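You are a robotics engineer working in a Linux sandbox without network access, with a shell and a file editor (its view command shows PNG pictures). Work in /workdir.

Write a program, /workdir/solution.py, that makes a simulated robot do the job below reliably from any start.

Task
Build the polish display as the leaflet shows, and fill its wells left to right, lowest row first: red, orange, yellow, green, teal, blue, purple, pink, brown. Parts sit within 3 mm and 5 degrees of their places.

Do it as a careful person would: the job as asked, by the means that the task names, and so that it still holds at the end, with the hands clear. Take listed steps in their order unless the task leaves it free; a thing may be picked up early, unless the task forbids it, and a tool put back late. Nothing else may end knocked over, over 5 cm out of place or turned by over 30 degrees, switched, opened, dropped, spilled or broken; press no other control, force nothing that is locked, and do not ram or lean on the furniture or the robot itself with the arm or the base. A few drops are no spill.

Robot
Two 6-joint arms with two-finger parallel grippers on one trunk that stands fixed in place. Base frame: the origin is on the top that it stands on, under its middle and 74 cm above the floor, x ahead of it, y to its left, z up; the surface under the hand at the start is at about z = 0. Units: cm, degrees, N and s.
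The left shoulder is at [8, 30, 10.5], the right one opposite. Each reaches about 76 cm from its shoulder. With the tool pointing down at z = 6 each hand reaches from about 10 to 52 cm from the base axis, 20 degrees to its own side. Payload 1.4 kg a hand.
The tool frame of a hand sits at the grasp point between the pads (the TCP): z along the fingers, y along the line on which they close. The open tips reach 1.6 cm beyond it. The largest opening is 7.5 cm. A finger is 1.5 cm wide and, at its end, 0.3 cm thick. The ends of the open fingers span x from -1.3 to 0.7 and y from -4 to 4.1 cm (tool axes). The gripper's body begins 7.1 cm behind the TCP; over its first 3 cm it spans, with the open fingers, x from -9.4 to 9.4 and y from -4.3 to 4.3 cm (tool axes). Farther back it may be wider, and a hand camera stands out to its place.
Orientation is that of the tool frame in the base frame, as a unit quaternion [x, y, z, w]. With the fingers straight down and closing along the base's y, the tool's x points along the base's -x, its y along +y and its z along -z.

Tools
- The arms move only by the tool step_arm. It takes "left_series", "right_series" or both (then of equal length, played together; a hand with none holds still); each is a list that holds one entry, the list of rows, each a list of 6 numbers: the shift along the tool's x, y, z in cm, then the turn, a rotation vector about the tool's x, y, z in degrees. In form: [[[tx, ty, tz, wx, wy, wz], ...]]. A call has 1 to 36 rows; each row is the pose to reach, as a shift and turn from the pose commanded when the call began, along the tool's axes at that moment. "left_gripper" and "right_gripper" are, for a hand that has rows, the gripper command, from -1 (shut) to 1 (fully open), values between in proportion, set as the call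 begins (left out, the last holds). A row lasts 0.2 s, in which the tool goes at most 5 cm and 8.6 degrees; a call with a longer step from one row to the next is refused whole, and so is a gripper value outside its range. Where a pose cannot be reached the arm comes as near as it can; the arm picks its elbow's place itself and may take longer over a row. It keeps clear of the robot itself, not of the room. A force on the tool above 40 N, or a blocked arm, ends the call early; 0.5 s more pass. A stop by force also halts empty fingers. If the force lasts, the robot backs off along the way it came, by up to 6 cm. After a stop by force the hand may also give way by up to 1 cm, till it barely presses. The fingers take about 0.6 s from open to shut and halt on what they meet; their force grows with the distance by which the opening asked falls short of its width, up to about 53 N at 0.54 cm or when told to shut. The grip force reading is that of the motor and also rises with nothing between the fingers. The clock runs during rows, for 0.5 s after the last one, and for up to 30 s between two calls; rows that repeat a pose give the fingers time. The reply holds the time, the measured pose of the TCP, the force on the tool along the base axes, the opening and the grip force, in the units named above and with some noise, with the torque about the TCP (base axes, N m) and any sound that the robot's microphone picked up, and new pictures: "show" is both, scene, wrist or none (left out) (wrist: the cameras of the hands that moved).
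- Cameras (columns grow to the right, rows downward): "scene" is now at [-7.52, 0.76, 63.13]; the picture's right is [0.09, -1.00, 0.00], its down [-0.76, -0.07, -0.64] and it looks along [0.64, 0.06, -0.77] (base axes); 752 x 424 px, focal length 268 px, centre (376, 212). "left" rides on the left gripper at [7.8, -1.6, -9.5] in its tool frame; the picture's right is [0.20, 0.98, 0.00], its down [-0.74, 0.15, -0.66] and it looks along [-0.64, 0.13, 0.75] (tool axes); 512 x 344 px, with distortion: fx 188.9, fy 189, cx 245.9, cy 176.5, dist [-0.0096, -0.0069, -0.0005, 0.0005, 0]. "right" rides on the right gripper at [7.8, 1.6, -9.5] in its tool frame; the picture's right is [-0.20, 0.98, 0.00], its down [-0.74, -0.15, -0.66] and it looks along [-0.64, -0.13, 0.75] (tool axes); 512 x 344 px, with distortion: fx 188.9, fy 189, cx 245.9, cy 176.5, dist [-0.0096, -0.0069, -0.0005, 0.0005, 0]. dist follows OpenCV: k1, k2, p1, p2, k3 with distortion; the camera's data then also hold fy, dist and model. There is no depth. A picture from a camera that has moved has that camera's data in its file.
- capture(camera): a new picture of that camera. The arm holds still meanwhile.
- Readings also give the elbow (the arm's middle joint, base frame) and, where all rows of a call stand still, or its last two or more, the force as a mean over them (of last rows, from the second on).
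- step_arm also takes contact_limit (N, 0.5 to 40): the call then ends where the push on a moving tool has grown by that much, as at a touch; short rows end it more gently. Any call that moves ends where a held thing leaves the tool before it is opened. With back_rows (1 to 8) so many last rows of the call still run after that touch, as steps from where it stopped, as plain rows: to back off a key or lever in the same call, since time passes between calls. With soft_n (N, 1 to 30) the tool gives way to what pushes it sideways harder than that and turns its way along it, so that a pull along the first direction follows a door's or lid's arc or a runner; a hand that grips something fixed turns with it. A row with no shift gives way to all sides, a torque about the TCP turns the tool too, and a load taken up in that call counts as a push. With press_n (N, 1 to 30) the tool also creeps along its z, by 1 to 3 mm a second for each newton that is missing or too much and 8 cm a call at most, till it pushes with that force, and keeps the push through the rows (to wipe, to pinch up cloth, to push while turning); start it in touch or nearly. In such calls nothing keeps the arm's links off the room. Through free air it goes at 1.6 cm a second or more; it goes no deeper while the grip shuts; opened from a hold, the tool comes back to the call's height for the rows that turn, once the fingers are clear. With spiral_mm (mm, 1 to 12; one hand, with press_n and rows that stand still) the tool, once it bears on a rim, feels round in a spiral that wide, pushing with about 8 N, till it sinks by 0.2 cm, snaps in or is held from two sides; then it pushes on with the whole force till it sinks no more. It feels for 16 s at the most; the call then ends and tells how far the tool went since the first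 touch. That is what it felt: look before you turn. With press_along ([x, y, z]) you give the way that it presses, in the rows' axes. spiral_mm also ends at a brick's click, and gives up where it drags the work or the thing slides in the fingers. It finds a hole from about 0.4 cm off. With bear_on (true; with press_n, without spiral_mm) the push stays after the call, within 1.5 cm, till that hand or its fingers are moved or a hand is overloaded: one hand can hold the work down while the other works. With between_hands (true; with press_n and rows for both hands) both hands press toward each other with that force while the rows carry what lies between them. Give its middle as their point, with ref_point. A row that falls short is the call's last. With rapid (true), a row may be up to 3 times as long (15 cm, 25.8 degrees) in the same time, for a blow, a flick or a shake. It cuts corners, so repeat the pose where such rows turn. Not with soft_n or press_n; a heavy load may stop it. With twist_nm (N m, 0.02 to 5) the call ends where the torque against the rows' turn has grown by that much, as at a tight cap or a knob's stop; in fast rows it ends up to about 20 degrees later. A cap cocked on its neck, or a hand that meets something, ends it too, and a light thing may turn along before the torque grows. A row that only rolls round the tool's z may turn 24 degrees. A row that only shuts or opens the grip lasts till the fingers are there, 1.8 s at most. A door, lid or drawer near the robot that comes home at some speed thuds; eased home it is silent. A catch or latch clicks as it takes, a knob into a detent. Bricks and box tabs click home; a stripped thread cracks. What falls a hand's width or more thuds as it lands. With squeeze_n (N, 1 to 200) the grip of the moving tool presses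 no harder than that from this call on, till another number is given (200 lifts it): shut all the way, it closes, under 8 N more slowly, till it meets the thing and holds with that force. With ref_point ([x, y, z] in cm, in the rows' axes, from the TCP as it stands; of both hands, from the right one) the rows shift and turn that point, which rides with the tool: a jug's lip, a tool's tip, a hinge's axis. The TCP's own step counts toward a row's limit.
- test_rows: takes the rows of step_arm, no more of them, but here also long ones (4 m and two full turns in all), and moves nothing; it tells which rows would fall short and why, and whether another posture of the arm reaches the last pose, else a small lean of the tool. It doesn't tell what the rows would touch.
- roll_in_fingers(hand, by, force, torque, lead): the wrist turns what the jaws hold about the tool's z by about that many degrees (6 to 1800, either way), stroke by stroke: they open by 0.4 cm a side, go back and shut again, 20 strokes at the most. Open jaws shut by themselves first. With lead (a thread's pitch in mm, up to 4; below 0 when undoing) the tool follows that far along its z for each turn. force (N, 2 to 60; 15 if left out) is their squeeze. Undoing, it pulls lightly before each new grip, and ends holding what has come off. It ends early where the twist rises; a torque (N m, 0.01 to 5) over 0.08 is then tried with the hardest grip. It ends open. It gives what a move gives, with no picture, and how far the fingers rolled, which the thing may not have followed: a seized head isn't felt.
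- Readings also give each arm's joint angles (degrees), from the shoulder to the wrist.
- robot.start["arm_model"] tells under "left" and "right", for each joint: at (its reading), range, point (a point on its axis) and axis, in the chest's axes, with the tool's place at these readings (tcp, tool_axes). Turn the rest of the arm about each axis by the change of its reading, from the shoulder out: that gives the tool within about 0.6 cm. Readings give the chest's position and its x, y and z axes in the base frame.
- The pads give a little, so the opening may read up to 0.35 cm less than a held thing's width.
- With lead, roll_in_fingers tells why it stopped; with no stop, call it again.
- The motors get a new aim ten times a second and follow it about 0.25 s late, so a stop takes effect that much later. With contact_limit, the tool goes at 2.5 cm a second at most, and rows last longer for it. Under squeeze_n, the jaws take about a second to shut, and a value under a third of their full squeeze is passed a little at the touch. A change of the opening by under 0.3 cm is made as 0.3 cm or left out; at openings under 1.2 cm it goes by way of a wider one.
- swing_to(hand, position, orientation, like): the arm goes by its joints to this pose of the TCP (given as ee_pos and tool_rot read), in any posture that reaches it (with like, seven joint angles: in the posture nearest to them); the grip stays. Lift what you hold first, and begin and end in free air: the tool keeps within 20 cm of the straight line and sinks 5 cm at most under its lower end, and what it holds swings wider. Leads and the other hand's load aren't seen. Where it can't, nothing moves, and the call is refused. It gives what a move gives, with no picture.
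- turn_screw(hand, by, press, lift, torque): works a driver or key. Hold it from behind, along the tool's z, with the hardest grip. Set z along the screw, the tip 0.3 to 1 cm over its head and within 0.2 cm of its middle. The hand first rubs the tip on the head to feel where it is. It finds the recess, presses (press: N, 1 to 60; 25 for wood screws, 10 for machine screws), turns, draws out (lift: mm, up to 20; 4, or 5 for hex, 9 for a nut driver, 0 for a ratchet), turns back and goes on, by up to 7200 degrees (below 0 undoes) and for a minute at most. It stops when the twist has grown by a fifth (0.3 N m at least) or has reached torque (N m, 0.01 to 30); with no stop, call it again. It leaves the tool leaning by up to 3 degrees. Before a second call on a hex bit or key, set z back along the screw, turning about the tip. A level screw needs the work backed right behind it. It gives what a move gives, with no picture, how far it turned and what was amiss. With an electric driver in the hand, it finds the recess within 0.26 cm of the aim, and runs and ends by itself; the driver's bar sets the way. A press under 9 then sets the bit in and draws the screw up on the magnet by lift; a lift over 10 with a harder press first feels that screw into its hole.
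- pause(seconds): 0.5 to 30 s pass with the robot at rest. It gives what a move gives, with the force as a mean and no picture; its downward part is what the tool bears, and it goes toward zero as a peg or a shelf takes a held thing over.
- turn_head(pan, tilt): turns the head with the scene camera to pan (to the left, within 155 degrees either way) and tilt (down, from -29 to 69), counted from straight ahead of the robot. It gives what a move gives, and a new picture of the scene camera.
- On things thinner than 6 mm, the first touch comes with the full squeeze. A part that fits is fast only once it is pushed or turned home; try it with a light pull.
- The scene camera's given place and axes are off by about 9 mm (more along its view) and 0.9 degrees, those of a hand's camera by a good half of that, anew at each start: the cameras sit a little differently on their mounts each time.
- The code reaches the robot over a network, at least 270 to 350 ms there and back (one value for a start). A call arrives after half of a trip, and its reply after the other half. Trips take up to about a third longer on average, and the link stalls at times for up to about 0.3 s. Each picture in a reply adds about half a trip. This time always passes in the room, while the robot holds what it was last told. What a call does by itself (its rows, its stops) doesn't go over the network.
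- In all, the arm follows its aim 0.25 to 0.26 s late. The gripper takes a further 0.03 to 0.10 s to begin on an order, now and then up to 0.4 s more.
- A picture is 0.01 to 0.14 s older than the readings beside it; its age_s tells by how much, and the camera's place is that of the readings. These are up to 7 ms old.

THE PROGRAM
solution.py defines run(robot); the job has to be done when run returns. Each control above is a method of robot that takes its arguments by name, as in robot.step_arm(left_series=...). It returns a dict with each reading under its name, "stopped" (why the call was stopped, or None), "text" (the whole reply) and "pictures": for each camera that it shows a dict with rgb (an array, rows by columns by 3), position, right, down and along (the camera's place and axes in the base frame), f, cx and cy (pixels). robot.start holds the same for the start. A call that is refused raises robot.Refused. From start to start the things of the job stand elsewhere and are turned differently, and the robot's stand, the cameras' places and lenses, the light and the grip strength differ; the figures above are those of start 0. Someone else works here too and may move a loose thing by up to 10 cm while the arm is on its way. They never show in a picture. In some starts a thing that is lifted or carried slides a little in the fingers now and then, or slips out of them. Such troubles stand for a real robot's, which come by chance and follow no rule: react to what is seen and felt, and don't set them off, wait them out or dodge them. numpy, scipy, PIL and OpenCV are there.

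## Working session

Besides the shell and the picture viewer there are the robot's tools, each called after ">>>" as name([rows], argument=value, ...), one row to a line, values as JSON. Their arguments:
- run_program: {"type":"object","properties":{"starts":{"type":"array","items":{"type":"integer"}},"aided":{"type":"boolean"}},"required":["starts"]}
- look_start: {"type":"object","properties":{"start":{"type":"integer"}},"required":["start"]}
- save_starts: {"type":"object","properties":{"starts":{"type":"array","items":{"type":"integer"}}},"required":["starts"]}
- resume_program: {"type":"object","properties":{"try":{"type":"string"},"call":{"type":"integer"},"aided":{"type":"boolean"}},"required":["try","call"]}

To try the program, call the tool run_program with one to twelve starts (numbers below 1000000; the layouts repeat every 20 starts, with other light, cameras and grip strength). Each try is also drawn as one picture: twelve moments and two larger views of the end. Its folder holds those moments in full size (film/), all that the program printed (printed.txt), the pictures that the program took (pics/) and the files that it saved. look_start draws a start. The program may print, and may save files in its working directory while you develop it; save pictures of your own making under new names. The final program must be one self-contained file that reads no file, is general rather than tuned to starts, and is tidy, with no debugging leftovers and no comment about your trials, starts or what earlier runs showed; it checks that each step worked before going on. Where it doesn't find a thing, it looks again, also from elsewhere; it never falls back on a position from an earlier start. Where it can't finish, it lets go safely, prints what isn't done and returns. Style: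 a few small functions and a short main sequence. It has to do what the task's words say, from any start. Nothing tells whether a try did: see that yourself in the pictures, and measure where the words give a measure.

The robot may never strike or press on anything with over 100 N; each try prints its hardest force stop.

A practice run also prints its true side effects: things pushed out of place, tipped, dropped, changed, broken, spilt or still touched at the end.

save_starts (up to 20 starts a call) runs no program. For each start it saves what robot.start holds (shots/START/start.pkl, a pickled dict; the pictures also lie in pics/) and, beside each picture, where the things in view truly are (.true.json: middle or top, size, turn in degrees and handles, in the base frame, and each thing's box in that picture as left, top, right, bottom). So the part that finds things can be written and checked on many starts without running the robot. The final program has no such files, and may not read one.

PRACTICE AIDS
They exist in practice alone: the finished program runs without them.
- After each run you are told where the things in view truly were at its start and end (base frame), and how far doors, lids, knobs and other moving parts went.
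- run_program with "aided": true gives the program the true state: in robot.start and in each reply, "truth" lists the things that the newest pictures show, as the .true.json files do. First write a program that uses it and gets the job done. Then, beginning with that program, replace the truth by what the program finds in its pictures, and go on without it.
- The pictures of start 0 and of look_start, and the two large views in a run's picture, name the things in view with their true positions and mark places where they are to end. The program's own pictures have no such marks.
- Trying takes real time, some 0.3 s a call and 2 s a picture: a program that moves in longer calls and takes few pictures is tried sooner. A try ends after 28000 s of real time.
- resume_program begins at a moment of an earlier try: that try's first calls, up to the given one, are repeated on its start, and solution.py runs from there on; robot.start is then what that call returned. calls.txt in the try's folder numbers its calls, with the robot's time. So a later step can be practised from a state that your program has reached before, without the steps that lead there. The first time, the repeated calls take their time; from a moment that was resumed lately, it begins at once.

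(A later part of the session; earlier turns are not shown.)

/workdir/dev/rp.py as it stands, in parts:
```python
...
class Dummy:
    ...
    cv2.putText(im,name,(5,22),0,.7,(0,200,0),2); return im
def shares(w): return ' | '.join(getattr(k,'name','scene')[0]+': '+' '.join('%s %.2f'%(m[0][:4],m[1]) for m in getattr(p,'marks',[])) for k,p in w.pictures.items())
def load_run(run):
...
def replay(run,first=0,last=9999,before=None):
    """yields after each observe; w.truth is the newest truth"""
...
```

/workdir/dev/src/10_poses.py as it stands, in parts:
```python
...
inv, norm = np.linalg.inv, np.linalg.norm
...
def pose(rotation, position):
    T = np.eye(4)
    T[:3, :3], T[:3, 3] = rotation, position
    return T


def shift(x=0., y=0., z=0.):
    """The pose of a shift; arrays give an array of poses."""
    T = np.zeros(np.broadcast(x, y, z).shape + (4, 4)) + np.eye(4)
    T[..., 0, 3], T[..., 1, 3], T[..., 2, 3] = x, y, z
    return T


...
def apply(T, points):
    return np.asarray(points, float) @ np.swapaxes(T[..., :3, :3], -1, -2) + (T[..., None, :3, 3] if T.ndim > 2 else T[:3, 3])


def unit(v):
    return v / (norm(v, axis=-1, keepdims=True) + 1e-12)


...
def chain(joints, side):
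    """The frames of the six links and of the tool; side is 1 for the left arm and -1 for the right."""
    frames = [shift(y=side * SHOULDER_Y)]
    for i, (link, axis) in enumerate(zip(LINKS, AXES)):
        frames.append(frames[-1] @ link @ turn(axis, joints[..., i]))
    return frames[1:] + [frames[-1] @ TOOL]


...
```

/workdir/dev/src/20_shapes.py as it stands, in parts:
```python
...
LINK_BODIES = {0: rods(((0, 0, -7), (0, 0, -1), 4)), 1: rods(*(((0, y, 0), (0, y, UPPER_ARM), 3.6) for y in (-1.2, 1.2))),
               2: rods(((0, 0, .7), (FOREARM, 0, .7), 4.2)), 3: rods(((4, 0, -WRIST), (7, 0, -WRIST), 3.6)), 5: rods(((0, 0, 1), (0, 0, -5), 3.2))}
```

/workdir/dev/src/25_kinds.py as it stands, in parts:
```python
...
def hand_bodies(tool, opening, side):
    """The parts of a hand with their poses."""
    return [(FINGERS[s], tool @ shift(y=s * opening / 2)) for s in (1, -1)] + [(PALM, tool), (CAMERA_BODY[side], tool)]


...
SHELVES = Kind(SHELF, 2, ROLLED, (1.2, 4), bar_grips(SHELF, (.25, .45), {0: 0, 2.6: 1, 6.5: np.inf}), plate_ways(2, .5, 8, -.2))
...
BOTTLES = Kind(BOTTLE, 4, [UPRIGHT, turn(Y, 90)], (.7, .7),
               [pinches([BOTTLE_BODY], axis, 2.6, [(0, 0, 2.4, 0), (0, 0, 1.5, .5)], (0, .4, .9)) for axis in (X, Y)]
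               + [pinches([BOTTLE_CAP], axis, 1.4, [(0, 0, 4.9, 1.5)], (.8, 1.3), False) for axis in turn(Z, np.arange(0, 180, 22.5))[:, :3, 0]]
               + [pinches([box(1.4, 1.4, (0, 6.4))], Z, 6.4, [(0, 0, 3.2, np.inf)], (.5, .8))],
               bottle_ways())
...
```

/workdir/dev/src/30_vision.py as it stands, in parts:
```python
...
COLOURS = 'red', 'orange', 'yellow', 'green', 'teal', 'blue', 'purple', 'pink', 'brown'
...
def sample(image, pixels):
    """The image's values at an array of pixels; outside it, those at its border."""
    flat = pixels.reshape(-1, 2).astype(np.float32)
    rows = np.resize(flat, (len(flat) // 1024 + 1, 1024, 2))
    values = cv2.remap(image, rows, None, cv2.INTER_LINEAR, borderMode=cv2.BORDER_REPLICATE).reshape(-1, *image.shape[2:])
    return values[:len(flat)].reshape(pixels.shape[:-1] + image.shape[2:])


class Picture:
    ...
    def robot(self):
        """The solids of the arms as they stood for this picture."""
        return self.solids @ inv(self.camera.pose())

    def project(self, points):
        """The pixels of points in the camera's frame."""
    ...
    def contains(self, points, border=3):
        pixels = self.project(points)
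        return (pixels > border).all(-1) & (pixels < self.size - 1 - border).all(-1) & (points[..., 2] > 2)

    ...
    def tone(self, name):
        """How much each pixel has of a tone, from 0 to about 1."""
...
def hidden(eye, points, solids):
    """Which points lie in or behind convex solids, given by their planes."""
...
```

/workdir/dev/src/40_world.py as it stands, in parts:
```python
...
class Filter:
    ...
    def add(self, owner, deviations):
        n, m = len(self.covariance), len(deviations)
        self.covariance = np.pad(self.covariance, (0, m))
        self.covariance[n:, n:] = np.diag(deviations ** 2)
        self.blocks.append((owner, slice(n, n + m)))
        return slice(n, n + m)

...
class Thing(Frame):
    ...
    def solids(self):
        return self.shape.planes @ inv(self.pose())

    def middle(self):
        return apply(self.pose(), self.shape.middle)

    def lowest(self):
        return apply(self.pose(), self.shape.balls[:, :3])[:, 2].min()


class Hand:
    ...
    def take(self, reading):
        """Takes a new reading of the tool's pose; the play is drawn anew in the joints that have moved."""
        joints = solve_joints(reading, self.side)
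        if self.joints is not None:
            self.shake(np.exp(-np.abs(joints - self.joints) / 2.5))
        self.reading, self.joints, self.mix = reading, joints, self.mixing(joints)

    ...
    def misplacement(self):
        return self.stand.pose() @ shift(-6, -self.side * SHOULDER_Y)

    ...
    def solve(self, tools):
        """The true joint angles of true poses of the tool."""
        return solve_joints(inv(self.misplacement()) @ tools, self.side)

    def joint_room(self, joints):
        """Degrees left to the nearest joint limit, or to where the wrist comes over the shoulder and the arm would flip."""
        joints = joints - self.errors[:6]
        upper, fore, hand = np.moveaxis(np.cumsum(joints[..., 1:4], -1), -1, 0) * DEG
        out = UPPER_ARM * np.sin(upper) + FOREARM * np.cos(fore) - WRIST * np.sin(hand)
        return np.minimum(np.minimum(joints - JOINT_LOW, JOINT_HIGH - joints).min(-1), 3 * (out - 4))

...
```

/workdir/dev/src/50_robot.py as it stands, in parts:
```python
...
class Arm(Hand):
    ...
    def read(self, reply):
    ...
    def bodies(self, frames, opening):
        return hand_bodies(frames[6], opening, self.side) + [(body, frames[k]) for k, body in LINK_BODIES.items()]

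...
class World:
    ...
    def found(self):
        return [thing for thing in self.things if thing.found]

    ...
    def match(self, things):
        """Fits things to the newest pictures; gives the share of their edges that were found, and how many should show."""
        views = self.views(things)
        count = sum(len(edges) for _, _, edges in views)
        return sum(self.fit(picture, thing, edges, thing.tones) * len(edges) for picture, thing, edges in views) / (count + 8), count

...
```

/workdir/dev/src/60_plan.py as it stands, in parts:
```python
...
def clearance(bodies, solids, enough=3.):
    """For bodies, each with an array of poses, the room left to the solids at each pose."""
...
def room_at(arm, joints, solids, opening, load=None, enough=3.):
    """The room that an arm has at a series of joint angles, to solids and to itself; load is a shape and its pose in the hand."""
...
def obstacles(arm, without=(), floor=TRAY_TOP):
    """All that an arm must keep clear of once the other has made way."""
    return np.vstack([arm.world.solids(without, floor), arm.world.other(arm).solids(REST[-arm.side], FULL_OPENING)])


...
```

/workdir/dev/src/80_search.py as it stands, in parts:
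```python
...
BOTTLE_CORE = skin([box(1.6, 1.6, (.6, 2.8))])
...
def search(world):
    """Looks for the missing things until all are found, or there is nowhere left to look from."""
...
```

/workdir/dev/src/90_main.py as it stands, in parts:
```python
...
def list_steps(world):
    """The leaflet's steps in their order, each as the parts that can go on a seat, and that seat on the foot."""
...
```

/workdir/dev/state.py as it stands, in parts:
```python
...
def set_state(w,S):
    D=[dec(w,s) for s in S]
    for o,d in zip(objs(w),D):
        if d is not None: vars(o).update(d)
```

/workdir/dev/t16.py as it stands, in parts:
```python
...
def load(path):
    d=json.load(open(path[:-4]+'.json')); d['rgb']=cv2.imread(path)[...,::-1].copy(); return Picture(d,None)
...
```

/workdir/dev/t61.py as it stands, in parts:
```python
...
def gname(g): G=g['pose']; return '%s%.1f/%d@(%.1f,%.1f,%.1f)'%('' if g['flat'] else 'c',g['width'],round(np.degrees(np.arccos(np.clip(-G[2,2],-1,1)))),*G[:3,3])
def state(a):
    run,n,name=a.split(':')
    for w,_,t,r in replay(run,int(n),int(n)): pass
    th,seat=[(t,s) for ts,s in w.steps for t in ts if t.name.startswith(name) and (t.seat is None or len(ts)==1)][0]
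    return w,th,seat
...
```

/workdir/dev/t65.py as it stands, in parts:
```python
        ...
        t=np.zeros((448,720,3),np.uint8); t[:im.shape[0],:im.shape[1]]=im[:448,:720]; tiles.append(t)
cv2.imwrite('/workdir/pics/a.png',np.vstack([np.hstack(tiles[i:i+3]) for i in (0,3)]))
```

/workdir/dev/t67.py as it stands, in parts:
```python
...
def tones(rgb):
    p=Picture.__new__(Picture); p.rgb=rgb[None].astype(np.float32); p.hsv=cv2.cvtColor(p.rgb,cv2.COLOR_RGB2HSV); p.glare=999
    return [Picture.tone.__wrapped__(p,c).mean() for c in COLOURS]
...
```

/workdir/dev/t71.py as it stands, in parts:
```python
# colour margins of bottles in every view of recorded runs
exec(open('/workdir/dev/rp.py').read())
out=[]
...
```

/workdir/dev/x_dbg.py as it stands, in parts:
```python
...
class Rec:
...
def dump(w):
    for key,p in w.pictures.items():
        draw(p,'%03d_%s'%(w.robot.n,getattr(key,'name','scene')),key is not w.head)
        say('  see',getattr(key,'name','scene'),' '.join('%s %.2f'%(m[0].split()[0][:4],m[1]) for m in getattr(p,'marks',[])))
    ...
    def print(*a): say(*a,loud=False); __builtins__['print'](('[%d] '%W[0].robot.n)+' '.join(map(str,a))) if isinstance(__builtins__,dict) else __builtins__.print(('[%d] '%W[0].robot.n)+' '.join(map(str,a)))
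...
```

```bash
cd /workdir; ls -la /tmp/col_*; cat > /tmp/c.py <<'E'
import pickle,glob,numpy as np
C='red orange yellow green teal blue purple pink brown'.split()
D=[r for f in glob.glob('/tmp/col_*.pkl') for r in pickle.load(open(f,'rb'))]
print(len(D),len({r[0] for r in D}))
for i,c in enumerate(C):
    for tag,sel in (('target',lambda r:r[3]),('other',lambda r:not r[3] and r[4]<45),('far',lambda r:r[4]>=45)):
        R=[r for r in D if r[2]==i and sel(r)]
        if not R: continue
        m=np.array([r[6][i]-np.delete(r[6],i).max() for r in R]); bad=[C[r[6].argmax()] for r,x in zip(R,m) if x<0]
        print('%-7s %-6s n%4d'%(c,tag,len(R)),'margin',np.percentile(m,(0,2,10,50)).round(2),'wrong',{b:bad.count(b) for b in set(bad)})
E
python3 /tmp/c.py
```

```text
-rw-r--r-- 1 agent agent 229042 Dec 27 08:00 /tmp/col_048_start26.pkl
-rw-r--r-- 1 agent agent 242907 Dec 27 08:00 /tmp/col_048_start55.pkl
4712 16
red     target n  49 margin [0.07 0.08 0.16 0.33] wrong {}
red     other  n 176 margin [-0.29 -0.23 -0.02  0.2 ] wrong {'brown': 20}
red     far    n  99 margin [-0.14 -0.01  0.05  0.19] wrong {'brown': 3}
orange  target n  53 margin [-0.58 -0.43 -0.    0.53] wrong {'brown': 7}
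orange  other  n 106 margin [-0.51 -0.48 -0.17  0.3 ] wrong {'brown': 27}
orange  far    n  92 margin [-0.26 -0.24 -0.09  0.15] wrong {'brown': 19}
yellow  target n  62 margin [0.27 0.33 0.5  0.55] wrong {}
yellow  other  n 197 margin [-0.13  0.21  0.31  0.48] wrong {'blue': 1}
yellow  far    n 198 margin [0.11 0.14 0.25 0.39] wrong {}
green   target n  49 margin [0.44 0.47 0.49 0.6 ] wrong {}
green   other  n 230 margin [0.35 0.43 0.49 0.61] wrong {}
green   far    n 222 margin [0.08 0.27 0.39 0.54] wrong {}
teal    target n  53 margin [0.16 0.28 0.56 0.64] wrong {}
teal    other  n 275 margin [-0.01  0.32  0.44  0.61] wrong {'green': 1}
teal    far    n 213 margin [0.04 0.19 0.39 0.56] wrong {}
blue    target n  51 margin [0.28 0.33 0.38 0.61] wrong {}
blue    other  n 329 margin [0.02 0.13 0.25 0.46] wrong {}
blue    far    n 195 margin [-0.35  0.01  0.27  0.38] wrong {'purple': 2, 'brown': 2}
purple  target n  59 margin [0.06 0.23 0.3  0.5 ] wrong {}
purple  other  n 335 margin [-0.09  0.21  0.36  0.55] wrong {'orange': 4}
purple  far    n 248 margin [-0.24  0.02  0.29  0.48] wrong {'brown': 4}
pink    target n  72 margin [-0.47 -0.47 -0.42 -0.21] wrong {'red': 49}
pink    other  n 454 margin [-0.29 -0.12  0.09  0.43] wrong {'red': 22}
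pink    far    n 321 margin [-0.59 -0.31 -0.15  0.13] wrong {'red': 93, 'brown': 1}
brown   target n  53 margin [-0.38 -0.34  0.09  0.38] wrong {'orange': 5}
brown   other  n 227 margin [0.02 0.2  0.32 0.52] wrong {}
brown   far    n 294 margin [0.13 0.16 0.28 0.47] wrong {}
```

```bash
cd /workdir; cat > /tmp/c2.py <<'E'
import pickle,glob,numpy as np
C='red orange yellow green teal blue purple pink brown'.split()
D=[r for f in glob.glob('/tmp/col_*.pkl') for r in pickle.load(open(f,'rb'))]
for i in (7,1,8):
  R=[r for r in D if r[2]==i and r[3] and r[6].argmax()!=i]
  for r in R[::max(1,len(R)//5)]: print(C[i],r[0],r[1],int(r[4]),r[5],r[6].round(2))
E
python3 /tmp/c2.py; ls runs/048_start26 | grep -E "^d3[89]"
```

```text
pink 048_start26 381 15 34 [0.58 0.24 0.24 0.24 0.24 0.24 0.24 0.11 0.24]
pink 043_start26 461 12 34 [0.55 0.24 0.24 0.24 0.24 0.24 0.24 0.08 0.24]
pink 040_start20 374 15 34 [0.44 0.19 0.19 0.19 0.19 0.19 0.19 0.14 0.19]
pink 048_start57 381 15 34 [0.45 0.2  0.2  0.2  0.2  0.2  0.2  0.19 0.2 ]
pink 043_start37 470 15 34 [0.52 0.21 0.21 0.21 0.21 0.21 0.21 0.2  0.21]
pink 039_start18 406 12 34 [0.5  0.21 0.21 0.21 0.21 0.21 0.21 0.1  0.21]
orange 048_start50 230 13 18 [0.5  0.63 0.39 0.39 0.39 0.39 0.39 0.01 0.63]
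orange 043_start30 265 16 21 [0.42 0.61 0.36 0.36 0.36 0.36 0.36 0.01 0.61]
orange 043_start30 267 13 18 [0.46 0.58 0.38 0.38 0.38 0.38 0.38 0.01 0.69]
orange 040_start21 224 16 16 [0.47 0.46 0.35 0.35 0.35 0.35 0.35 0.01 0.75]
orange 040_start21 226 13 13 [0.31 0.35 0.28 0.28 0.28 0.28 0.28 0.02 0.74]
orange 040_start21 228 13 13 [0.31 0.35 0.28 0.28 0.28 0.28 0.28 0.02 0.78]
orange 040_start21 230 13 12 [0.37 0.36 0.33 0.33 0.33 0.33 0.33 0.   0.94]
brown 041_start32 442 19 34 [0.25 0.64 0.25 0.25 0.25 0.25 0.25 0.   0.26]
brown 041_start32 444 17 34 [0.26 0.62 0.26 0.26 0.26 0.26 0.26 0.   0.28]
brown 041_start32 446 13 34 [0.27 0.55 0.27 0.27 0.27 0.27 0.27 0.01 0.39]
brown 041_start32 448 14 34 [0.27 0.53 0.27 0.27 0.27 0.27 0.27 0.01 0.39]
brown 041_start32 450 13 34 [0.27 0.54 0.27 0.27 0.27 0.27 0.27 0.   0.38]
d381_left.jpg
d383_left.jpg
d385_left.jpg
d387_left.jpg
d393_left.jpg
d393_right.jpg
d395_left.jpg
d395_right.jpg
d397_left.jpg
d397_right.jpg
d399_left.jpg
d399_right.jpg
```

```bash
cd /workdir; cat > /tmp/c3.py <<'E'
exec(open('/workdir/dev/rp.py').read())
tiles=[]
for run,n,name in (('048_start26',381,'pink'),('040_start20',374,'pink'),('040_start21',228,'orange'),('041_start32',444,'brown')):
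    for w,k,t,r in replay(run,n,n): 
        if k==n:
            p=list(w.pictures.values())[0]; th=[x for x in w.things if x.name.startswith(name)][0]
            x,y=p.project(apply(inv(p.camera.pose()),th.middle())).astype(int)
            raw=list(w.L[n][2]['pictures'].values())[0]['rgb']
            px=p.project(apply(inv(p.camera.pose())@th.pose(),BOTTLE_CORE)); print(run,name,np.percentile(sample(p.hsv,px),(20,50,80),0).T.round(2).tolist(),'p97',np.percentile(raw.mean(2),97), 'gain',(p.rgb[y,x]/raw[y,x]).round(2))
            tiles.append(np.vstack([cv2.resize(np.clip(im[...,::-1],0,255).astype(np.uint8)[::-1,::-1],None,fx=.9,fy=.9) for im in (raw,p.rgb)]))
cv2.imwrite('/workdir/pics/a.png',np.hstack(tiles))
E
python3 /tmp/c3.py
```

```text
048_start26 pink [[3.88, 7.61, 350.77], [0.59, 0.7, 0.82], [77.19, 91.79, 99.58]] p97 153.66666666666666 gain [1.25 1.28 1.39]
040_start20 pink [[3.04, 10.14, 352.78], [0.52, 0.64, 0.75], [82.22, 94.62, 101.66]] p97 220.66666666666666 gain [0.86 0.89 0.97]
040_start21 orange [[22.81, 341.34, 348.28], [0.42, 0.48, 0.85], [85.04, 121.74, 150.24]] p97 202.33333333333334 gain [0.96 0.97  nan]
041_start32 brown [[24.95, 26.84, 28.97], [0.66, 0.78, 0.94], [111.7, 119.93, 127.66]] p97 162.66666666666666 gain [1.23 1.22 1.24]/tmp/c3.py:9: RuntimeWarning: invalid value encountered in divide
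  px=p.project(apply(inv(p.camera.pose())@th.pose(),BOTTLE_CORE)); print(run,name,np.percentile(sample(p.hsv,px),(20,50,80),0).T.round(2).tolist(),'p97',np.percentile(raw.mean(2),97), 'gain',(p.rgb[y,x]/raw[y,x]).round(2))
```

View /workdir/pics/a.png

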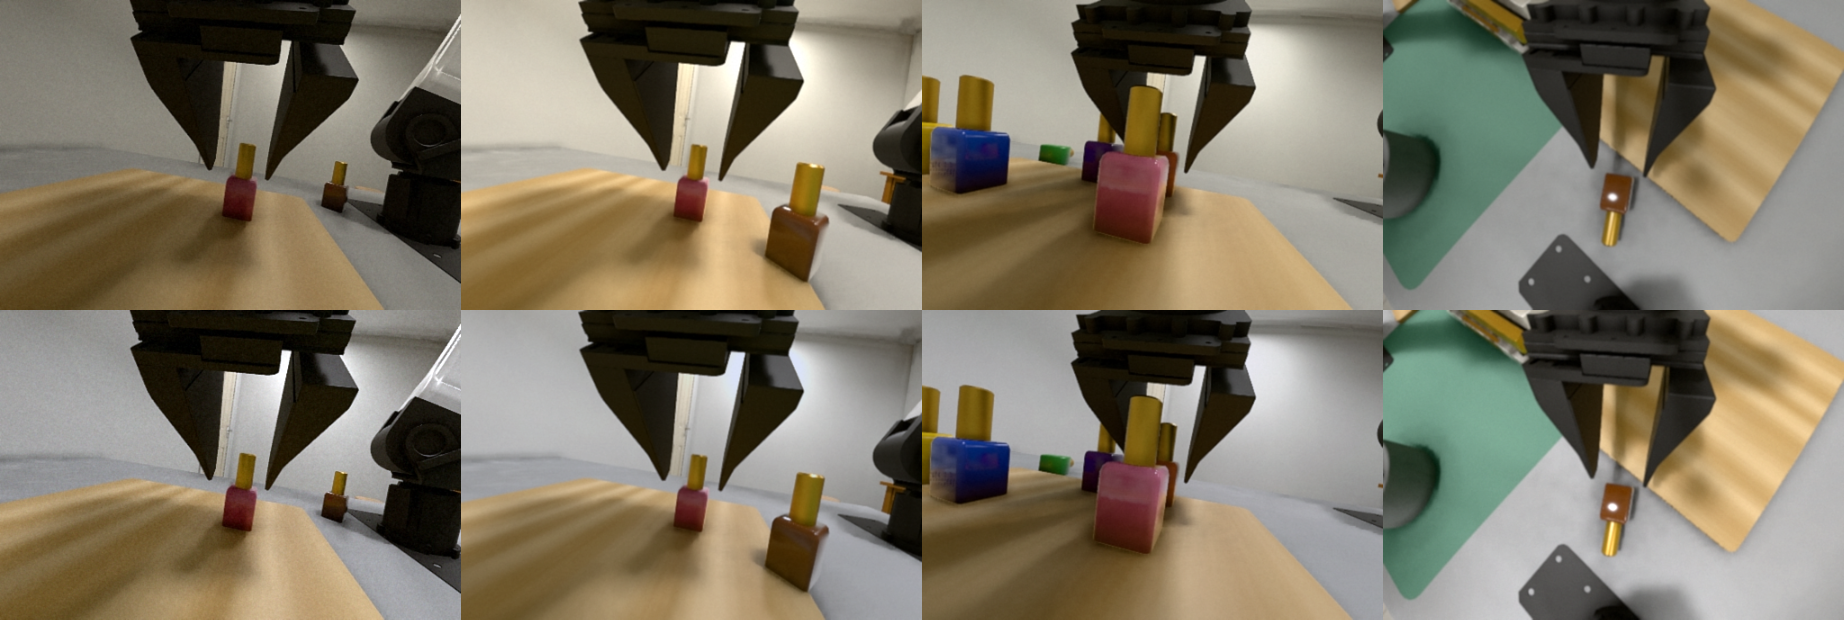

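```bash
cd /workdir; cat > dev/t72.py <<'E'
# colour samples of each bottle in the survey pictures of recorded runs
exec(open('/workdir/dev/rp.py').read())
out=[]; seen=set()
for d in sorted(glob.glob('/workdir/runs/*/events.pkl'),reverse=True):
  run=d.split('/')[-2]; st=run.split('start')[1]
  if st in seen: continue
  try:
    L,EV=load_run(run); e=[e for e in EV if e[0]=='snap'][0]; w=World(Dummy(L[0][2])); list_steps(w); set_state(w,e[2]); seen.add(st)
    truth=[t for r in L[:e[1]+1] for t in (r[2].get('truth') or []) if 'gel' in t['name']]
    for n in range(1,e[1]+1):
        w.take(L[n][2])
        for key,p in w.pictures.items():
            w.match([w.foot]+[t for t in w.found() if t.kind is SHELVES])
            for th in w.found():
                if th.kind is not BOTTLES: continue
                tr=min(truth,key=lambda t:norm(th.middle()-t['centre']))
                if norm(tr['centre']-th.middle())>1: continue
                share=w.match([th])[0]
                cam=p.camera.pose(); pts=apply(th.pose(),BOTTLE_CORE); pts=pts[p.contains(apply(inv(cam),pts))]
                if len(pts)<10: continue
                sol=np.vstack([o.solids() for o in w.found() if o is not th]+[p.robot(),th.solids()[1:]])
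                pts=pts[~hidden(cam[:3,3],pts,sol)]
                if len(pts)<10: continue
                px=p.project(apply(inv(cam),pts)); a=np.array([sample(p.tone(c),px).mean() for c in COLOURS])
                out.append(dict(st=int(st),n=n,head=key is w.head,c=COLOURS.index(tr['name'].split()[1]),label=COLOURS.index(th.tones[0]),dist=norm(cam[:3,3]-th.middle()),el=unit(cam[:3,3]-th.middle())[2],k=len(pts),a=a,rgb=sample(p.rgb,px),share=share,up=th.pose()[2,2]))
  except Exception as e: print(run,'ERR',repr(e)[:80])
pickle.dump(out,open('/tmp/sv.pkl','wb'))
E
export OMP_NUM_THREADS=1; timeout 560 python3 dev/t72.py; cat > /tmp/c.py <<'E'
import pickle,numpy as np,cv2
np.set_printoptions(precision=2,suppress=True,linewidth=170)
C='red orange yellow green teal blue purple pink brown'.split()
D=pickle.load(open('/tmp/sv.pkl','rb')); S=sorted({r['st'] for r in D}); print(len(D),S,'mislabelled',{(r['st'],C[r['c']],C[r['label']]) for r in D if r['c']!=r['label']})
for i,c in enumerate(C):
    for tag,sel in (('head',lambda r:r['head']),('hand',lambda r:not r['head'] and r['dist']<50 and r['el']>.45)):
        R=[r for r in D if r['c']==i and sel(r)]
        m=np.array([r['a'][i]-np.delete(r['a'],i).max() for r in R]); bad=[C[r['a'].argmax()] for r,x in zip(R,m) if x<0]
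        hsv=cv2.cvtColor(np.array([np.median(r['rgb'],0) for r in R],np.float32)[None],cv2.COLOR_RGB2HSV)[0]; hsv[:,0]=(hsv[:,0]+60)%360-60
        print('%-7s %-5s n%4d'%(c,tag,len(R)),'margin',np.percentile(m,(0,5,50)),{b:bad.count(b) for b in set(bad)},'hsv',*(np.percentile(hsv,(2,50,98),0).T if i in (0,1,7,8) else ()))
    A=[sum(r['a']*r['k'] for r in R)/sum(r['k'] for r in R) for s in S for R in [[r for r in D if r['c']==i and r['st']==s and (r['head'] or r['dist']<50)]] if R]
    print('        all: margins',np.sort([a[i]-np.delete(a,i).max() for a in A])[:5])
E
python3 /tmp/c.py
```

```text
860 [4, 6, 8, 13, 14, 16, 18, 20, 21, 23, 25, 26, 30, 31, 32, 35, 37, 46, 50, 55, 57, 66] mislabelled {(55, 'green', 'blue')}
red     head  n  40 margin [0.12 0.13 0.23] {} hsv [ 2.09 12.15 14.63] [0.81 0.92 0.96] [ 80.66  92.96 129.63]
red     hand  n  44 margin [0.14 0.19 0.37] {} hsv [ 1.43  9.66 16.47] [0.75 0.89 0.96] [ 95.08 128.56 166.91]
        all: margins [0.23 0.24 0.24 0.27 0.28]
orange  head  n  40 margin [0.24 0.3  0.45] {} hsv [25.32 27.04 28.48] [0.86 0.93 0.96] [113.8  132.11 173.25]
orange  hand  n  51 margin [-0.35  0.34  0.56] {'brown': 1} hsv [22.69 26.36 31.18] [0.82 0.91 0.98] [ 96.27 172.55 247.26]
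        all: margins [0.37 0.39 0.4  0.43 0.44]
yellow  head  n  40 margin [0.27 0.35 0.5 ] {} hsv
yellow  hand  n  40 margin [0.33 0.43 0.54] {} hsv
        all: margins [0.41 0.41 0.43 0.43 0.44]
green   head  n  38 margin [0.5  0.51 0.6 ] {} hsv
green   hand  n  48 margin [0.38 0.5  0.63] {} hsv
        all: margins [0.52 0.53 0.55 0.55 0.55]
teal    head  n  42 margin [0.43 0.46 0.59] {} hsv
teal    hand  n  42 margin [0.4  0.45 0.61] {} hsv
        all: margins [0.49 0.49 0.51 0.54 0.54]
blue    head  n  38 margin [0.44 0.44 0.53] {} hsv
blue    hand  n  45 margin [0.26 0.37 0.55] {} hsv
        all: margins [0.42 0.45 0.46 0.48 0.48]
purple  head  n  40 margin [0.38 0.45 0.55] {} hsv
purple  hand  n  44 margin [0.38 0.42 0.55] {} hsv
        all: margins [0.49 0.49 0.5  0.5  0.51]
pink    head  n  40 margin [0.28 0.38 0.47] {} hsv [-17.98 -13.54  -7.21] [0.4  0.45 0.49] [117.63 129.17 150.33]
pink    hand  n  46 margin [0.03 0.12 0.58] {} hsv [-25.58 -11.13   3.51] [0.39 0.47 0.54] [102.41 154.12 197.58]
        all: margins [0.32 0.33 0.37 0.39 0.44]
brown   head  n  33 margin [0.3  0.32 0.45] {} hsv [14.88 25.94 33.26] [0.39 0.6  0.83] [54.07 63.   75.94]
brown   hand  n  30 margin [0.05 0.24 0.46] {} hsv [20.59 26.69 32.51] [0.45 0.62 0.85] [48.38 76.11 98.53]
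        all: margins [0.32 0.37 0.38 0.38 0.39]
```

```bash
cd /workdir; cat > /tmp/j.py <<'E'
import glob,re,itertools
for f in sorted(glob.glob('/workdir/runs/04[0-8]*/log.txt'))+sorted(glob.glob('/workdir/runs/039*/log.txt')):
    out=[]
    for l in open(f):
        if 'plan_pick' in l: break
        if ' see ' in l:
            m=re.findall(r'([a-z]{3,4}) (-?\d\.\d\d)',l)
            for k,g in itertools.groupby(m,key=lambda x:x[0]):
                g=[x[1] for x in g]
                if k not in ('shel','side','foot') and len(g)>1: out.append(l.split()[0]+l.split()[2][0]+' '+k+' '+'>'.join(x[1:] for x in g))
    if out: print(f.split('/')[-2],'; '.join(out)[:230])
E
python3 /tmp/j.py
```

```text
040_start21 [11]r head .37>.36>.39>.30>.37; [17]r teal .55>.49>.54>.51>.52; [26]l blue .18>.43>.33
040_start23 [13]l oran .39>.68>.83; [13]l purp .34>.40>.61>.41>.48; [15]r rail .31>.39>.40>.00>.00
040_start25 [16]r red .45>.87>.76
041_start26 [16]r pink .52>.65>.67>.68>.64; [18]r blue .53>.54>.61>.51>.51
041_start30 [23]l pink .58>.90>.77>.58>.67; [25]r rail .53>.56>.59>.52>.71
041_start31 [14]r oran .56>.62>.57>.54>.53
042_start26 [14]r red .30>.88>.83; [14]r oran .35>.82>.87
042_start30 [17]l rail .44>.45>.47>.43>.44
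043_start26 [19]r pink .53>.59>.55>.64>.54
043_start35 [14]r teal .60>.71>.63>.65>.83; [14]r blue .48>.57>.55>.52>.46; [19]r blue .51>.33>.29>.34>.33
047_start6 [18]r purp .41>.49>.52>.46>.48; [20]r blue .34>.75>.69>.73>.78
047_start66 [30]r blue .52>.65>.70>.69>.69
048_start26 [15]r teal .52>.61>.57>.52>.70; [17]r teal .57>.56>.58>.62>.60; [17]r blue .24>.64>.70; [17]r head .30>.75>.67; [21]r blue .46>.43>.48>.53>.52
048_start50 [14]l rail .42>.43>.41>.42>.43; [17]r red .33>.79>.87
048_start55 [13]l blue .42>.55>.65>.75>.70; [13]l pink .36>.95>.86; [15]r blue .04>.63>.61; [17]r oran .48>.48>.52>.56>.58; [17]r blue .53>.77>.81; [17]r purp .47>.56>.53>.51>.52; [17]r pink .38>.64>.64>.55>.51; [19]r purp .41>.53>.57>.58>.45
048_start57 [19]r rail .44>.69>.57>.82>.64
039_start14 [13]l rail .17>.98>.98; [13]l oran .29>.89>.89; [13]l yell .59>.85>.55>.85>.79; [13]l gree .43>.88>.88; [13]l head .00>.91>.91; [15]r rail .47>.60>.68>.59>.61; [15]r red .13>.66>.70; [15]r yell .04>.92>.90; [15]r purp .29>.50>.63;
039_start16 [19]l rail .43>.52>.52>.47>.50; [23]r red .48>.53>.55>.33>.48
039_start18 [15]r blue .48>.52>.50>.44>.52
```

```bash
cd /workdir; ls -t dev/*.py | head -12 | tr '\n' ' '; cat dev/t66.py 2>/dev/null | head -30; echo ----; cat dev/t67.py | head -30; grep -h "close_in\|plan_pick" runs/047_start*/log.txt | cut -c1-200
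```

```text
dev/t72.py dev/t71.py dev/t70.py dev/t69.py dev/t68.py dev/t67.py dev/t66.py dev/t65.py dev/t64.py dev/t62.py dev/x9.py dev/x_resume.py # gathers the pixels of bottles in survey pictures -> /tmp/col.pkl
exec(open('/workdir/dev/rp.py').read())
import os
OUT=[]; SPOTS=skin([box(1.6,1.6,(.6,2.8))],.55)
for d in sorted(glob.glob('/workdir/runs/0*/events.pkl')):
    run=d.split('/')[-2]
    if run[:3] in ('028','029','030','031','032','033','034','035','036','037','038'): continue
    try:
        EV=pickle.load(open(d,'rb')); snap=[e for e in EV if e[0]=='snap'][0]; f=open(d.replace('events','rec'),'rb'); L=pickle.load(f)
        if isinstance(L,tuple): L=[L]+[pickle.load(f) for _ in range(snap[1])]
        w=World(Dummy(L[0][2])); list_steps(w); set_state(w,snap[2])
    except Exception as e: print(run,'skip',repr(e)[:80]); continue
    TR={}
    for r in L[:snap[1]+1]:
        for t in r[2].get('truth') or []: TR[t['name']]=t
    for n in range(1,snap[1]+1):
        w.take(L[n][2])
        for key,p in w.pictures.items():
            C=p.camera.pose()
            for t in w.found():
                if t.kind is not BOTTLES: continue
                tr=min((x for x in TR.values() if 'gel' in x['name']),key=lambda x:norm(t.middle()-x['centre']))
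                if norm(t.middle()-tr['centre'])>1.3: continue
                P=apply(t.pose(),SPOTS); solids=np.vstack([grown(o.solids(),.1) for o in w.found() if o is not t]+[p.robot(),t.solids()[1:]])
                ok=p.contains(apply(inv(C),P))&~hidden(C[:3,3],P,solids)
                if ok.mean()<.4: continue
                px=p.project(apply(inv(C),P[ok])); OUT.append((run,n,key is w.head,tr['name'].split()[1],t.tones[0],sample(p.rgb,px),[sample(p.tone(c),px).mean() for c in COLOURS]))
    print(run,len(OUT),end='; ',flush=True)
pickle.dump(OUT,open('/tmp/col.pkl','wb'))
----
exec(open('/workdir/dev/lib.py').read())
import pickle
from collections import Counter
O=pickle.load(open('/tmp/col.pkl','rb'))
def tones(rgb):
    p=Picture.__new__(Picture); p.rgb=rgb[None].astype(np.float32); p.hsv=cv2.cvtColor(p.rgb,cv2.COLOR_RGB2HSV); p.glare=999
    return [Picture.tone.__wrapped__(p,c).mean() for c in COLOURS]
def show(only=('red','orange','pink','brown')):
  A=np.array([tones(o[5]) for o in O])
  for head in (True,False):
    for i,c in enumerate(COLOURS):
      if c not in only: continue
      S=A[[o[3]==c and o[2]==head for o in O]]; r=np.delete(S,i,1); m=S[:,i]-r.max(1)
      print('  ','head' if head else 'wrist','%-7s n%3d own'%(c,len(S)),np.percentile(S[:,i],(0,10,50)).round(2),'margin',np.percentile(m,(0,5,20,50)).round(2),dict(Counter(COLOURS[k] for k in S.argmax(1) if k!=i)))
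TONES['red']=((-14,-4,13,24),(.5,.85),(45,85)); TONES['brown']=((11,21,29,38),STRONG,(15,40,80,115)); show()
print()
TONES['red']=((-14,-4,13,23),(.5,.85),(45,85)); TONES['brown']=((12,22,30,38),STRONG,(15,40,75,110)); TONES['orange']=((14,23,29,36),(.5,.85),(70,120)); show()
[29]   -> plan_pick right c1.4/30@(0.3,-0.3,5.5) 2s
[29] close_in right brown bottle c1.4/30@(0.3,-0.3,5.5)
[37]   -> close_in w 1.34 err [ 0.12 -0.05  0.03  0.06  0.45  0.02] T[13.3, -33.1, 3.2] y-126 t0 d[-0.24 -0.39 -0.23] t0 6s
[20]   -> plan_pick right c1.4/30@(0.3,-0.3,5.5) 2s
[20] close_in right brown bottle c1.4/30@(0.3,-0.3,5.5)
[27]   -> close_in w 1.36 err [ 0.15 -0.01 -0.05 -0.15  0.51  0.08] T[13.2, -33.3, 3.2] y-127 t1 d[-0.54 -0.37 -0.18] t0 7s
[42]   -> plan_pick None 2s
[42]   -> plan_pick None 2s
[42]   -> plan_pick None 2s
[42]   -> plan_pick None 2s
[42]   -> plan_pick None 2s
[42]   -> plan_pick None 2s
[42]   -> plan_pick None 2s
[42]   -> plan_pick None 2s
[42]   -> plan_pick None 2s
[42]   -> plan_pick None 2s
[42]   -> plan_pick None 2s
[42]   -> plan_pick None 2s
[42]   -> plan_pick None 2s
[42]   -> plan_pick None 2s
[42]   -> plan_pick None 2s
[42]   -> plan_pick None 2s
[42]   -> plan_pick None 2s
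[42]   -> plan_pick None 2s
[42]   -> plan_pick None 2s
[42]   -> plan_pick None 2s
[42]   -> plan_pick None 2s
[42]   -> plan_pick None 2s
[42]   -> plan_pick None 2s
[42]   -> plan_pick None 2s
[42]   -> plan_pick None 2s
[42]   -> plan_pick None 2s
[42]   -> plan_pick None 2s
[42]   -> plan_pick None 2s
[42]   -> plan_pick None 2s
[42]   -> plan_pick None 2s
[42]   -> plan_pick None 2s
[42]   -> plan_pick None 2s
[42]   -> plan_pick None 2s
[42]   -> plan_pick None 2s
[42]   -> plan_pick None 2s
[42]   -> plan_pick None 2s
[42]   -> plan_pick None 2s
[42]   -> plan_pick None 2s
[42]   -> plan_pick None 2s
[42]   -> plan_pick None 2s
[42]   -> plan_pick None 2s
[42]   -> plan_pick None 2s
[42]   -> plan_pick None 2s
[42]   -> plan_pick None 2s
[42]   -> plan_pick None 2s
[42]   -> plan_pick None 2s
[42]   -> plan_pick None 2s
[42]   -> plan_pick None 2s
[42]   -> plan_pick None 2s
[42]   -> plan_pick None 2s
[42]   -> plan_pick None 2s
[42]   -> plan_pick None 2s
[42]   -> plan_pick None 2s
[42]   -> plan_pick None 2s
[42]   -> plan_pick None 2s
[42]   -> plan_pick None 2s
[42]   -> plan_pick None 2s
[42]   -> plan_pick None 2s
[42]   -> plan_pick None 2s
[42]   -> plan_pick None 2s
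[42]   -> plan_pick None 2s
[42]   -> plan_pick None 2s
[42]   -> plan_pick None 2s
[42]   -> plan_pick None 2s
[42]   -> plan_pick None 2s
[42]   -> plan_pick None 2s
[42]   -> plan_pick None 2s
[42]   -> plan_pick None 2s
[42]   -> plan_pick None 2s
[42]   -> plan_pick None 2s
[42]   -> plan_pick None 2s
[42]   -> plan_pick None 2s
```

```bash
cd /workdir; cat dev/t65.py | cut -c1-260 | head -20; cat dev/x8.py 2>/dev/null | cut -c1-220 | head -30; ls runs | grep -E "^04[4-6]"; ls runs/046*/ | head
```

```text
exec(open('/workdir/dev/rp.py').read())
L,EV=load_run('047_start66'); w=World(Dummy(L[0][2])); list_steps(w)
for a in w.arms: w.calibrate(a)
B={0:[box((-3.8,5),8.6,(-10.5,3.3))],1:[box(7,8.6,(-3,UPPER_ARM+3.5))]}
tiles=[]
for n in range(1,43):
    w.take(L[n][2])
    if n in (5,17,23,30,35,38,33,10):
        p=list(w.pictures.values())[0]; k=1.3 if n>5 else .95; im=cv2.resize((255*(np.clip(p.rgb[...,::-1],0,255)/255.)**.55).astype(np.uint8),None,fx=k,fy=k); C=inv(p.camera.pose())
        for a in w.arms:
            fr=a.frames()
            for j,bs in B.items():
                for b in bs:
                    e=outline([b],step=.25)[:,:3]; c=apply(C@fr[j],e); c=c[p.contains(c,0)]
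                    for q in p.project(c): cv2.circle(im,tuple((q*k).astype(int).tolist()),0,(0,0,255) if j else (0,255,0),-1)
        t=np.zeros((448,720,3),np.uint8); t[:im.shape[0],:im.shape[1]]=im[:448,:720]; tiles.append(t)
cv2.imwrite('/workdir/pics/a.png',np.vstack([np.hstack(tiles[i:i+3]) for i in (0,3)]))

def run(robot):
    w=World(robot); list_steps(w); L,R=w.arms; rng=np.random.default_rng(0); OUT=[]
    for a in w.arms: a.move(shift(0,-2*a.side,8)@a.pose()@turn(Y,-20))
    def probe(arm,keys,tag):
        keys=[arm.joints]+list(keys); k=36//(len(keys)-1)
        Q=np.vstack([np.linspace(a,b,k+1)[1:] for a,b in zip(keys,keys[1:])]); P=chain(Q,arm.side)[6]
        rows=[(to_step(inv(arm.command)@T)/spread(1,1)).tolist() for T in P]
        try: r=robot.test_rows(**{arm.name+'_series':[rows]})
        except robot.Refused as e: print(e); return
        OUT.append((tag,arm.side,Q,w.other(arm).joints,arm.opening,w.other(arm).opening,r['text']))
    def cands(arm,place,n,slant,radius=0):
        T=shift(*(np.array(place)+rng.normal(size=(n,3))*radius).T); T[:,:3,:3]=Rotation.random(n).as_matrix(); T=T[(T[:,2,2]<0)&(abs(T[:,2,1])<slant)]
        q=solve_joints(T,arm.side); ok=arm.joint_room(q)>1; T,q=T[ok],q[ok]
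        table=planes(corners(box(400,400,(-30,0))))[None]
        ok=clearance(arm.bodies(arm.frames(q),2.8)[:4]+arm.bodies(arm.frames(q),2.8)[7:],table)>.2
        return T[ok],q[ok]
    print('go',R.play(np.linspace(R.true_joints(),[-30,-5,10,-20,0,0],8)[1:],**R.gripper(2.8)),R.joints,R.opening)
    T,q=cands(R,(13.4,-33.6,5.7),300000,.45); room=room_at(R,q,w.solids(floor=-9),2.8); 
    for i in np.argsort(-room)[:4000:25]: probe(R,[solve_joints(shift(4,-2,2)@T[i],-1),q[i]],'brown')
    T,q=cands(R,(17,-34,7),6000,.7,2.5); room=room_at(R,q,w.solids(floor=-9),2.8)
    for i in np.flatnonzero((room<-1.5)&(room>-9))[:150]: probe(R,[q[i]],'near')
    print('go',R.play(np.linspace(R.true_joints(),[-30,-25,-15,-35,0,0],8)[1:]),R.play(np.linspace(R.true_joints(),[-100,-25,-15,-35,0,0],8)[1:]),R.joints)
    print('go',L.play(np.linspace(L.true_joints(),[0,0,-20,-35,0,0],8)[1:],**L.gripper(2.8)),L.play(np.linspace(L.true_joints(),[-55,25,-40,-45,-30,0],12)[1:]),L.joints)
    T,q=cands(L,(13.4,-33.6,5.7),400000,.35); room=room_at(L,q,R.solids(),2.8); 
    for i in np.argsort(-room)[:1000:10]: probe(L,[q[i]+(8,-4,0,0,0,0),q[i]],'left')
    pickle.dump(OUT,open('log.pkl','wb'))
    for tag in ('brown','near','left'): print(tag,sum(o[0]==tag for o in OUT),sum(o[0]==tag and 'every row' in o[-1] for o in OUT))
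044_start6
045_start6
046_start6
calls.txt
film
film.png
log.pkl
pics
printed.txt
solution.py
```

```bash
cd /workdir; cat > /tmp/g.py <<'E'
exec(open('/workdir/dev/lib.py').read())
import pickle,re
O=pickle.load(open('/workdir/runs/046_start6/log.pkl','rb'))
def selfroom(Q,side,op):
    fr=chain(Q,side); bodies=hand_bodies(fr[6],op,side)+[(b,fr[k]) for k,b in LINK_BODIES.items()]
    return np.array([[clearance([(b,inv(fr[k])@T)],LINK_BODIES[k].planes,5) for b,T in bodies[:4]+bodies[7:]] for k in (0,1)])
print({re.sub(r'[\d.]+','#',o[-1])[:200] for o in O if 'every row' not in o[-1]}.pop())
for tag in ('brown','near'):
    ok=[];bad=[]
    for o in O:
        if o[0]!=tag: continue
        c=selfroom(o[2],o[1],o[4])
        if 'every row' in o[-1]: ok.append(c.min())
        else:
            r=int(re.search(r'[Rr]ows? (\d+)',o[-1]).group(1)); cc=c[:,:,:r].min(2); k,b=np.unravel_index(cc.argmin(),cc.shape); bad.append((round(c[:,:,:max(r-1,1)].min(),1),round(cc.min(),1),int(k),int(b)))
    print(tag,len(ok),len(bad),'passed: lowest',np.sort(ok)[:8].round(1),'blocked: highest',[tuple(map(float,b)) for b in sorted(bad,key=lambda b:-b[1])[:10]], np.percentile([b[1] for b in bad],(10,50,90)) if bad else '')
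E
python3 /tmp/g.py
```

```text
right hand would fall short: row #, #, #, #, #, #, #, #, # (row #: the arm would meet the robot's body; short by # cm and # degrees; another posture of the arm reaches the last pose)
brown 103 57 passed: lowest [-1.4 -1.2 -1.1 -1.1 -1.  -1.  -0.8 -0.7] blocked: highest [(5.0, 4.4, 1.0, 0.0), (3.7, 3.6, 1.0, 3.0), (3.7, 3.6, 1.0, 3.0), (3.2, 3.0, 1.0, 3.0), (2.9, 2.9, 1.0, 3.0), (3.1, 2.9, 1.0, 3.0), (3.0, 2.9, 1.0, 3.0), (3.0, 2.8, 1.0, 3.0), (3.1, 2.8, 1.0, 3.0), (2.8, 2.7, 1.0, 3.0)] [-0.5 -0.1  2.9]
near 130 20 passed: lowest [-2.  -1.6 -1.6 -1.5 -1.5 -1.5 -1.4 -1.4] blocked: highest [(0.7, 0.7, 1.0, 3.0), (0.5, 0.4, 1.0, 2.0), (0.5, -0.1, 1.0, 2.0), (0.2, -0.2, 1.0, 2.0), (0.3, -0.3, 1.0, 0.0), (-0.0, -0.5, 1.0, 0.0), (0.1, -0.5, 1.0, 2.0), (-0.1, -0.5, 1.0, 3.0), (-0.2, -0.7, 1.0, 2.0), (-0.4, -0.8, 1.0, 2.0)] [-1.51 -0.8  -0.05]
```

```bash
cd /workdir; cat >> /tmp/g.py <<'E'
print()
from collections import Counter
R=[]
for o in O:
    if o[0]=='left': continue
    c=selfroom(o[2],o[1],o[4]); rows=[] if 'every row' in o[-1] else [int(x) for x in re.findall(r'\d+',o[-1].split('(')[0])]
    why=o[-1].split(': ')[-1].split(';')[0] if rows else 'ok'
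    first=min(rows) if rows else 37
    for r in range(1,min(first,36)+1):
        cc=c[:,:,r-1]; k,b=np.unravel_index(cc.argmin(),cc.shape); R.append((why if r==first else 'ok',int(k),int(b),cc.min(),o[2][r-1]))
print(Counter(r[0] for r in R))
for k in (0,1):
  for b,name in enumerate(('f+','f-','palm','cam','j5','wr')):
    ok=[r[3] for r in R if r[:3]==('ok',k,b)]; bad=[r[3] for r in R if r[1:3]==(k,b) and 'meet' in r[0]]
    if ok or bad: print(k,name,'ok lowest',np.sort(ok)[:4].round(1),'blocked',np.sort(bad)[::-1][:30:2].round(1))
print([r[4].round(0) for r in R if 'meet' in r[0] and r[3]>1][:4])
E
python3 /tmp/g.py | sed -n '4,$p'
```

```text
Counter({'ok': 10639, "the arm would meet the robot's body": 57, 'joint 4 at its end (1 is at the shoulder)': 19, 'joint 6 at its end (1 is at the shoulder)': 1})
0 f+ ok lowest [4.  4.3 5.  5. ] blocked []
0 palm ok lowest [1.  1.3 1.4 1.5] blocked []
0 cam ok lowest [-0.1  0.1  0.1  0.1] blocked []
1 f+ ok lowest [-0.6 -0.5 -0.4 -0.4] blocked [ 0.1  0.  -0.1 -0.1 -0.3 -0.4 -0.5 -0.5]
1 f- ok lowest [-0.7 -0.6 -0.5 -0.5] blocked [ 1.1  0.1 -0.1 -0.1 -0.2 -0.2 -0.2 -0.2 -0.3 -0.4 -0.6]
1 palm ok lowest [-1.6 -1.5 -1.5 -1.4] blocked [ 0.4 -0.1 -0.5 -0.7 -0.8 -1.6]
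1 cam ok lowest [-2.  -2.  -1.9 -1.8] blocked [-0.5 -0.6 -1.  -1.2]
[array([-87.,  11.,  35.,  -3.,  24., -22.])]
```

```bash
cd /workdir; cat > /tmp/h.py <<'E'
import sys; sys.argv=sys.argv[:1]; __name__='x'
exec(open('/workdir/dev/t61.py').read())
for a_ in ('048_start26:407:brown','043_start26:509:brown','047_start66:42:brown'):
    w,th,seat=state(a_); a=w.right; g=th.kind.grips; T=th.pose()@g['pose']; op=g['width']+.8; ob=obstacles(a,floor=th.lowest()+.1)
    def rm(T): q=a.solve(T); return np.minimum(room_at(a,q,ob,op,enough=1.5),a.joint_room(q)/6-.5)
    r0=rm(T); back=np.array([rm(T@shift(z=-d)) for d in (1,2,3.5)]); up=np.array([rm(shift(z=d)@T) for d in (1,2.6)])
    print(a_,th.middle().round(1),'rel base',apply(inv(a.misplacement()),th.middle()).round(1))
    for i in np.argsort(-r0)[:7]: print('  ',gname(g[i]),a.solve(T[i]).round(0),'%.2f'%r0[i],back[:,i],up[:,i])
E
python3 /tmp/h.py
```

```text
048_start26:407:brown [ 13.2 -33.6   3.3] rel base [ 12.2 -33.7   3.4]
   c1.4/15@(-0.1,-0.1,5.6) [-56. -21.  38.  -2.   5. -20.] 0.15 [ 0.11  0.09 -0.02] [-0.04 -0.26]
   c1.4/45@(-0.2,-0.1,5.1) [-78.   8.  35.  -0.  14. -15.] 0.04 [-0.11 -0.26 -0.06] [-0.15 -0.63]
   2.6/45@(-1.1,0.0,3.5) [-97.   8.  40.  -6.  17. -18.] 0.02 [0.14 0.2  0.1 ] [-0.59 -1.27]
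   c1.4/45@(-0.5,-0.2,5.4) [-79.   8.  34.   1.  14. -15.] -0.04 [-0.18 -0.33  0.15] [-0.24 -0.6 ]
   c1.4/15@(-0.0,-0.0,5.1) [-56. -21.  39.  -4.   5. -20.] -0.13 [-0.09  0.1   0.02] [-0.29 -0.31]
   2.6/45@(-0.8,0.0,3.2) [-97.   8.  41.  -7.  17. -18.] -0.19 [-0.06 -0.01  0.26] [-0.45 -1.03]
   2.6/45@(-1.1,0.0,2.6) [-97.  10.  41.  -9.  17. -18.] -0.25 [0.16 0.27 0.19] [-0.  -0.7]
043_start26:509:brown [ 13.5 -33.6   3.3] rel base [ 12.4 -33.7   3.4]
   c1.4/45@(-0.1,0.2,5.1) [-79.   6.  36.  -1.  15. -17.] 0.16 [ 0.19  0.18 -0.01] [-0.35 -0.53]
   c1.4/15@(-0.1,0.1,5.6) [-55. -22.  38.  -2.   5. -24.] 0.12 [0.11 0.25 0.17] [-0.04 -0.24]
   c1.4/45@(-0.2,0.5,5.4) [-79.   6.  35.   1.  15. -17.] 0.10 [0.17 0.12 0.2 ] [-0.18 -0.42]
   c1.4/30@(-0.1,0.1,5.1) [-60.  -5.  35.  -2.   8. -17.] -0.03 [-0.14 -0.23  0.  ] [-0.03 -0.03]
   c1.4/30@(-0.3,0.3,5.5) [-60.  -5.  34.  -1.   8. -17.] -0.09 [-0.19 -0.28  0.23] [-0.08 -0.16]
   2.6/45@(-1.1,0.0,3.5) [-32.  20.  26.   0.   0.  -2.] -0.14 [0.29 0.41 0.63] [-0.19 -0.19]
   c1.4/15@(-0.0,0.0,5.1) [-55. -22.  39.  -4.   5. -24.] -0.17 [-0.1   0.11  0.36] [-0.3  -0.28]
047_start66:42:brown [   0.     0.  -496.8] rel base [  -1.2    1.3 -496.7]
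   2.6/135@(-0.0,1.1,1.3) [  99.  174.  -90.   51.    6. -174.] -15.03 [-15.02 -15.02 -15.  ] [-15.03 -15.03]
   2.6/135@(-0.0,1.1,0.4) [  99.  174.  -90.   51.    6. -174.] -15.03 [-15.02 -15.02 -15.01] [-15.03 -15.03]
   c1.4/135@(-0.2,0.5,4.4) [106. 174. -90.  51.  -5. 175.] -15.03 [-15.02 -15.02 -15.01] [-15.03 -15.03]
   2.6/135@(-0.0,0.8,1.6) [  99.  174.  -90.   51.    6. -174.] -15.03 [-15.02 -15.02 -15.01] [-15.03 -15.03]
   c1.4/135@(-0.0,0.5,4.4) [  99.  174.  -90.   51.    6. -174.] -15.03 [-15.02 -15.02 -15.01] [-15.03 -15.03]
   2.6/135@(-0.0,0.8,0.7) [  99.  174.  -90.   51.    6. -174.] -15.03 [-15.03 -15.02 -15.01] [-15.03 -15.03]
   c1.4/135@(-0.1,0.2,4.7) [106. 174. -90.  51.  -5. 175.] -15.03 [-15.03 -15.02 -15.01] [-15.03 -15.03]
```

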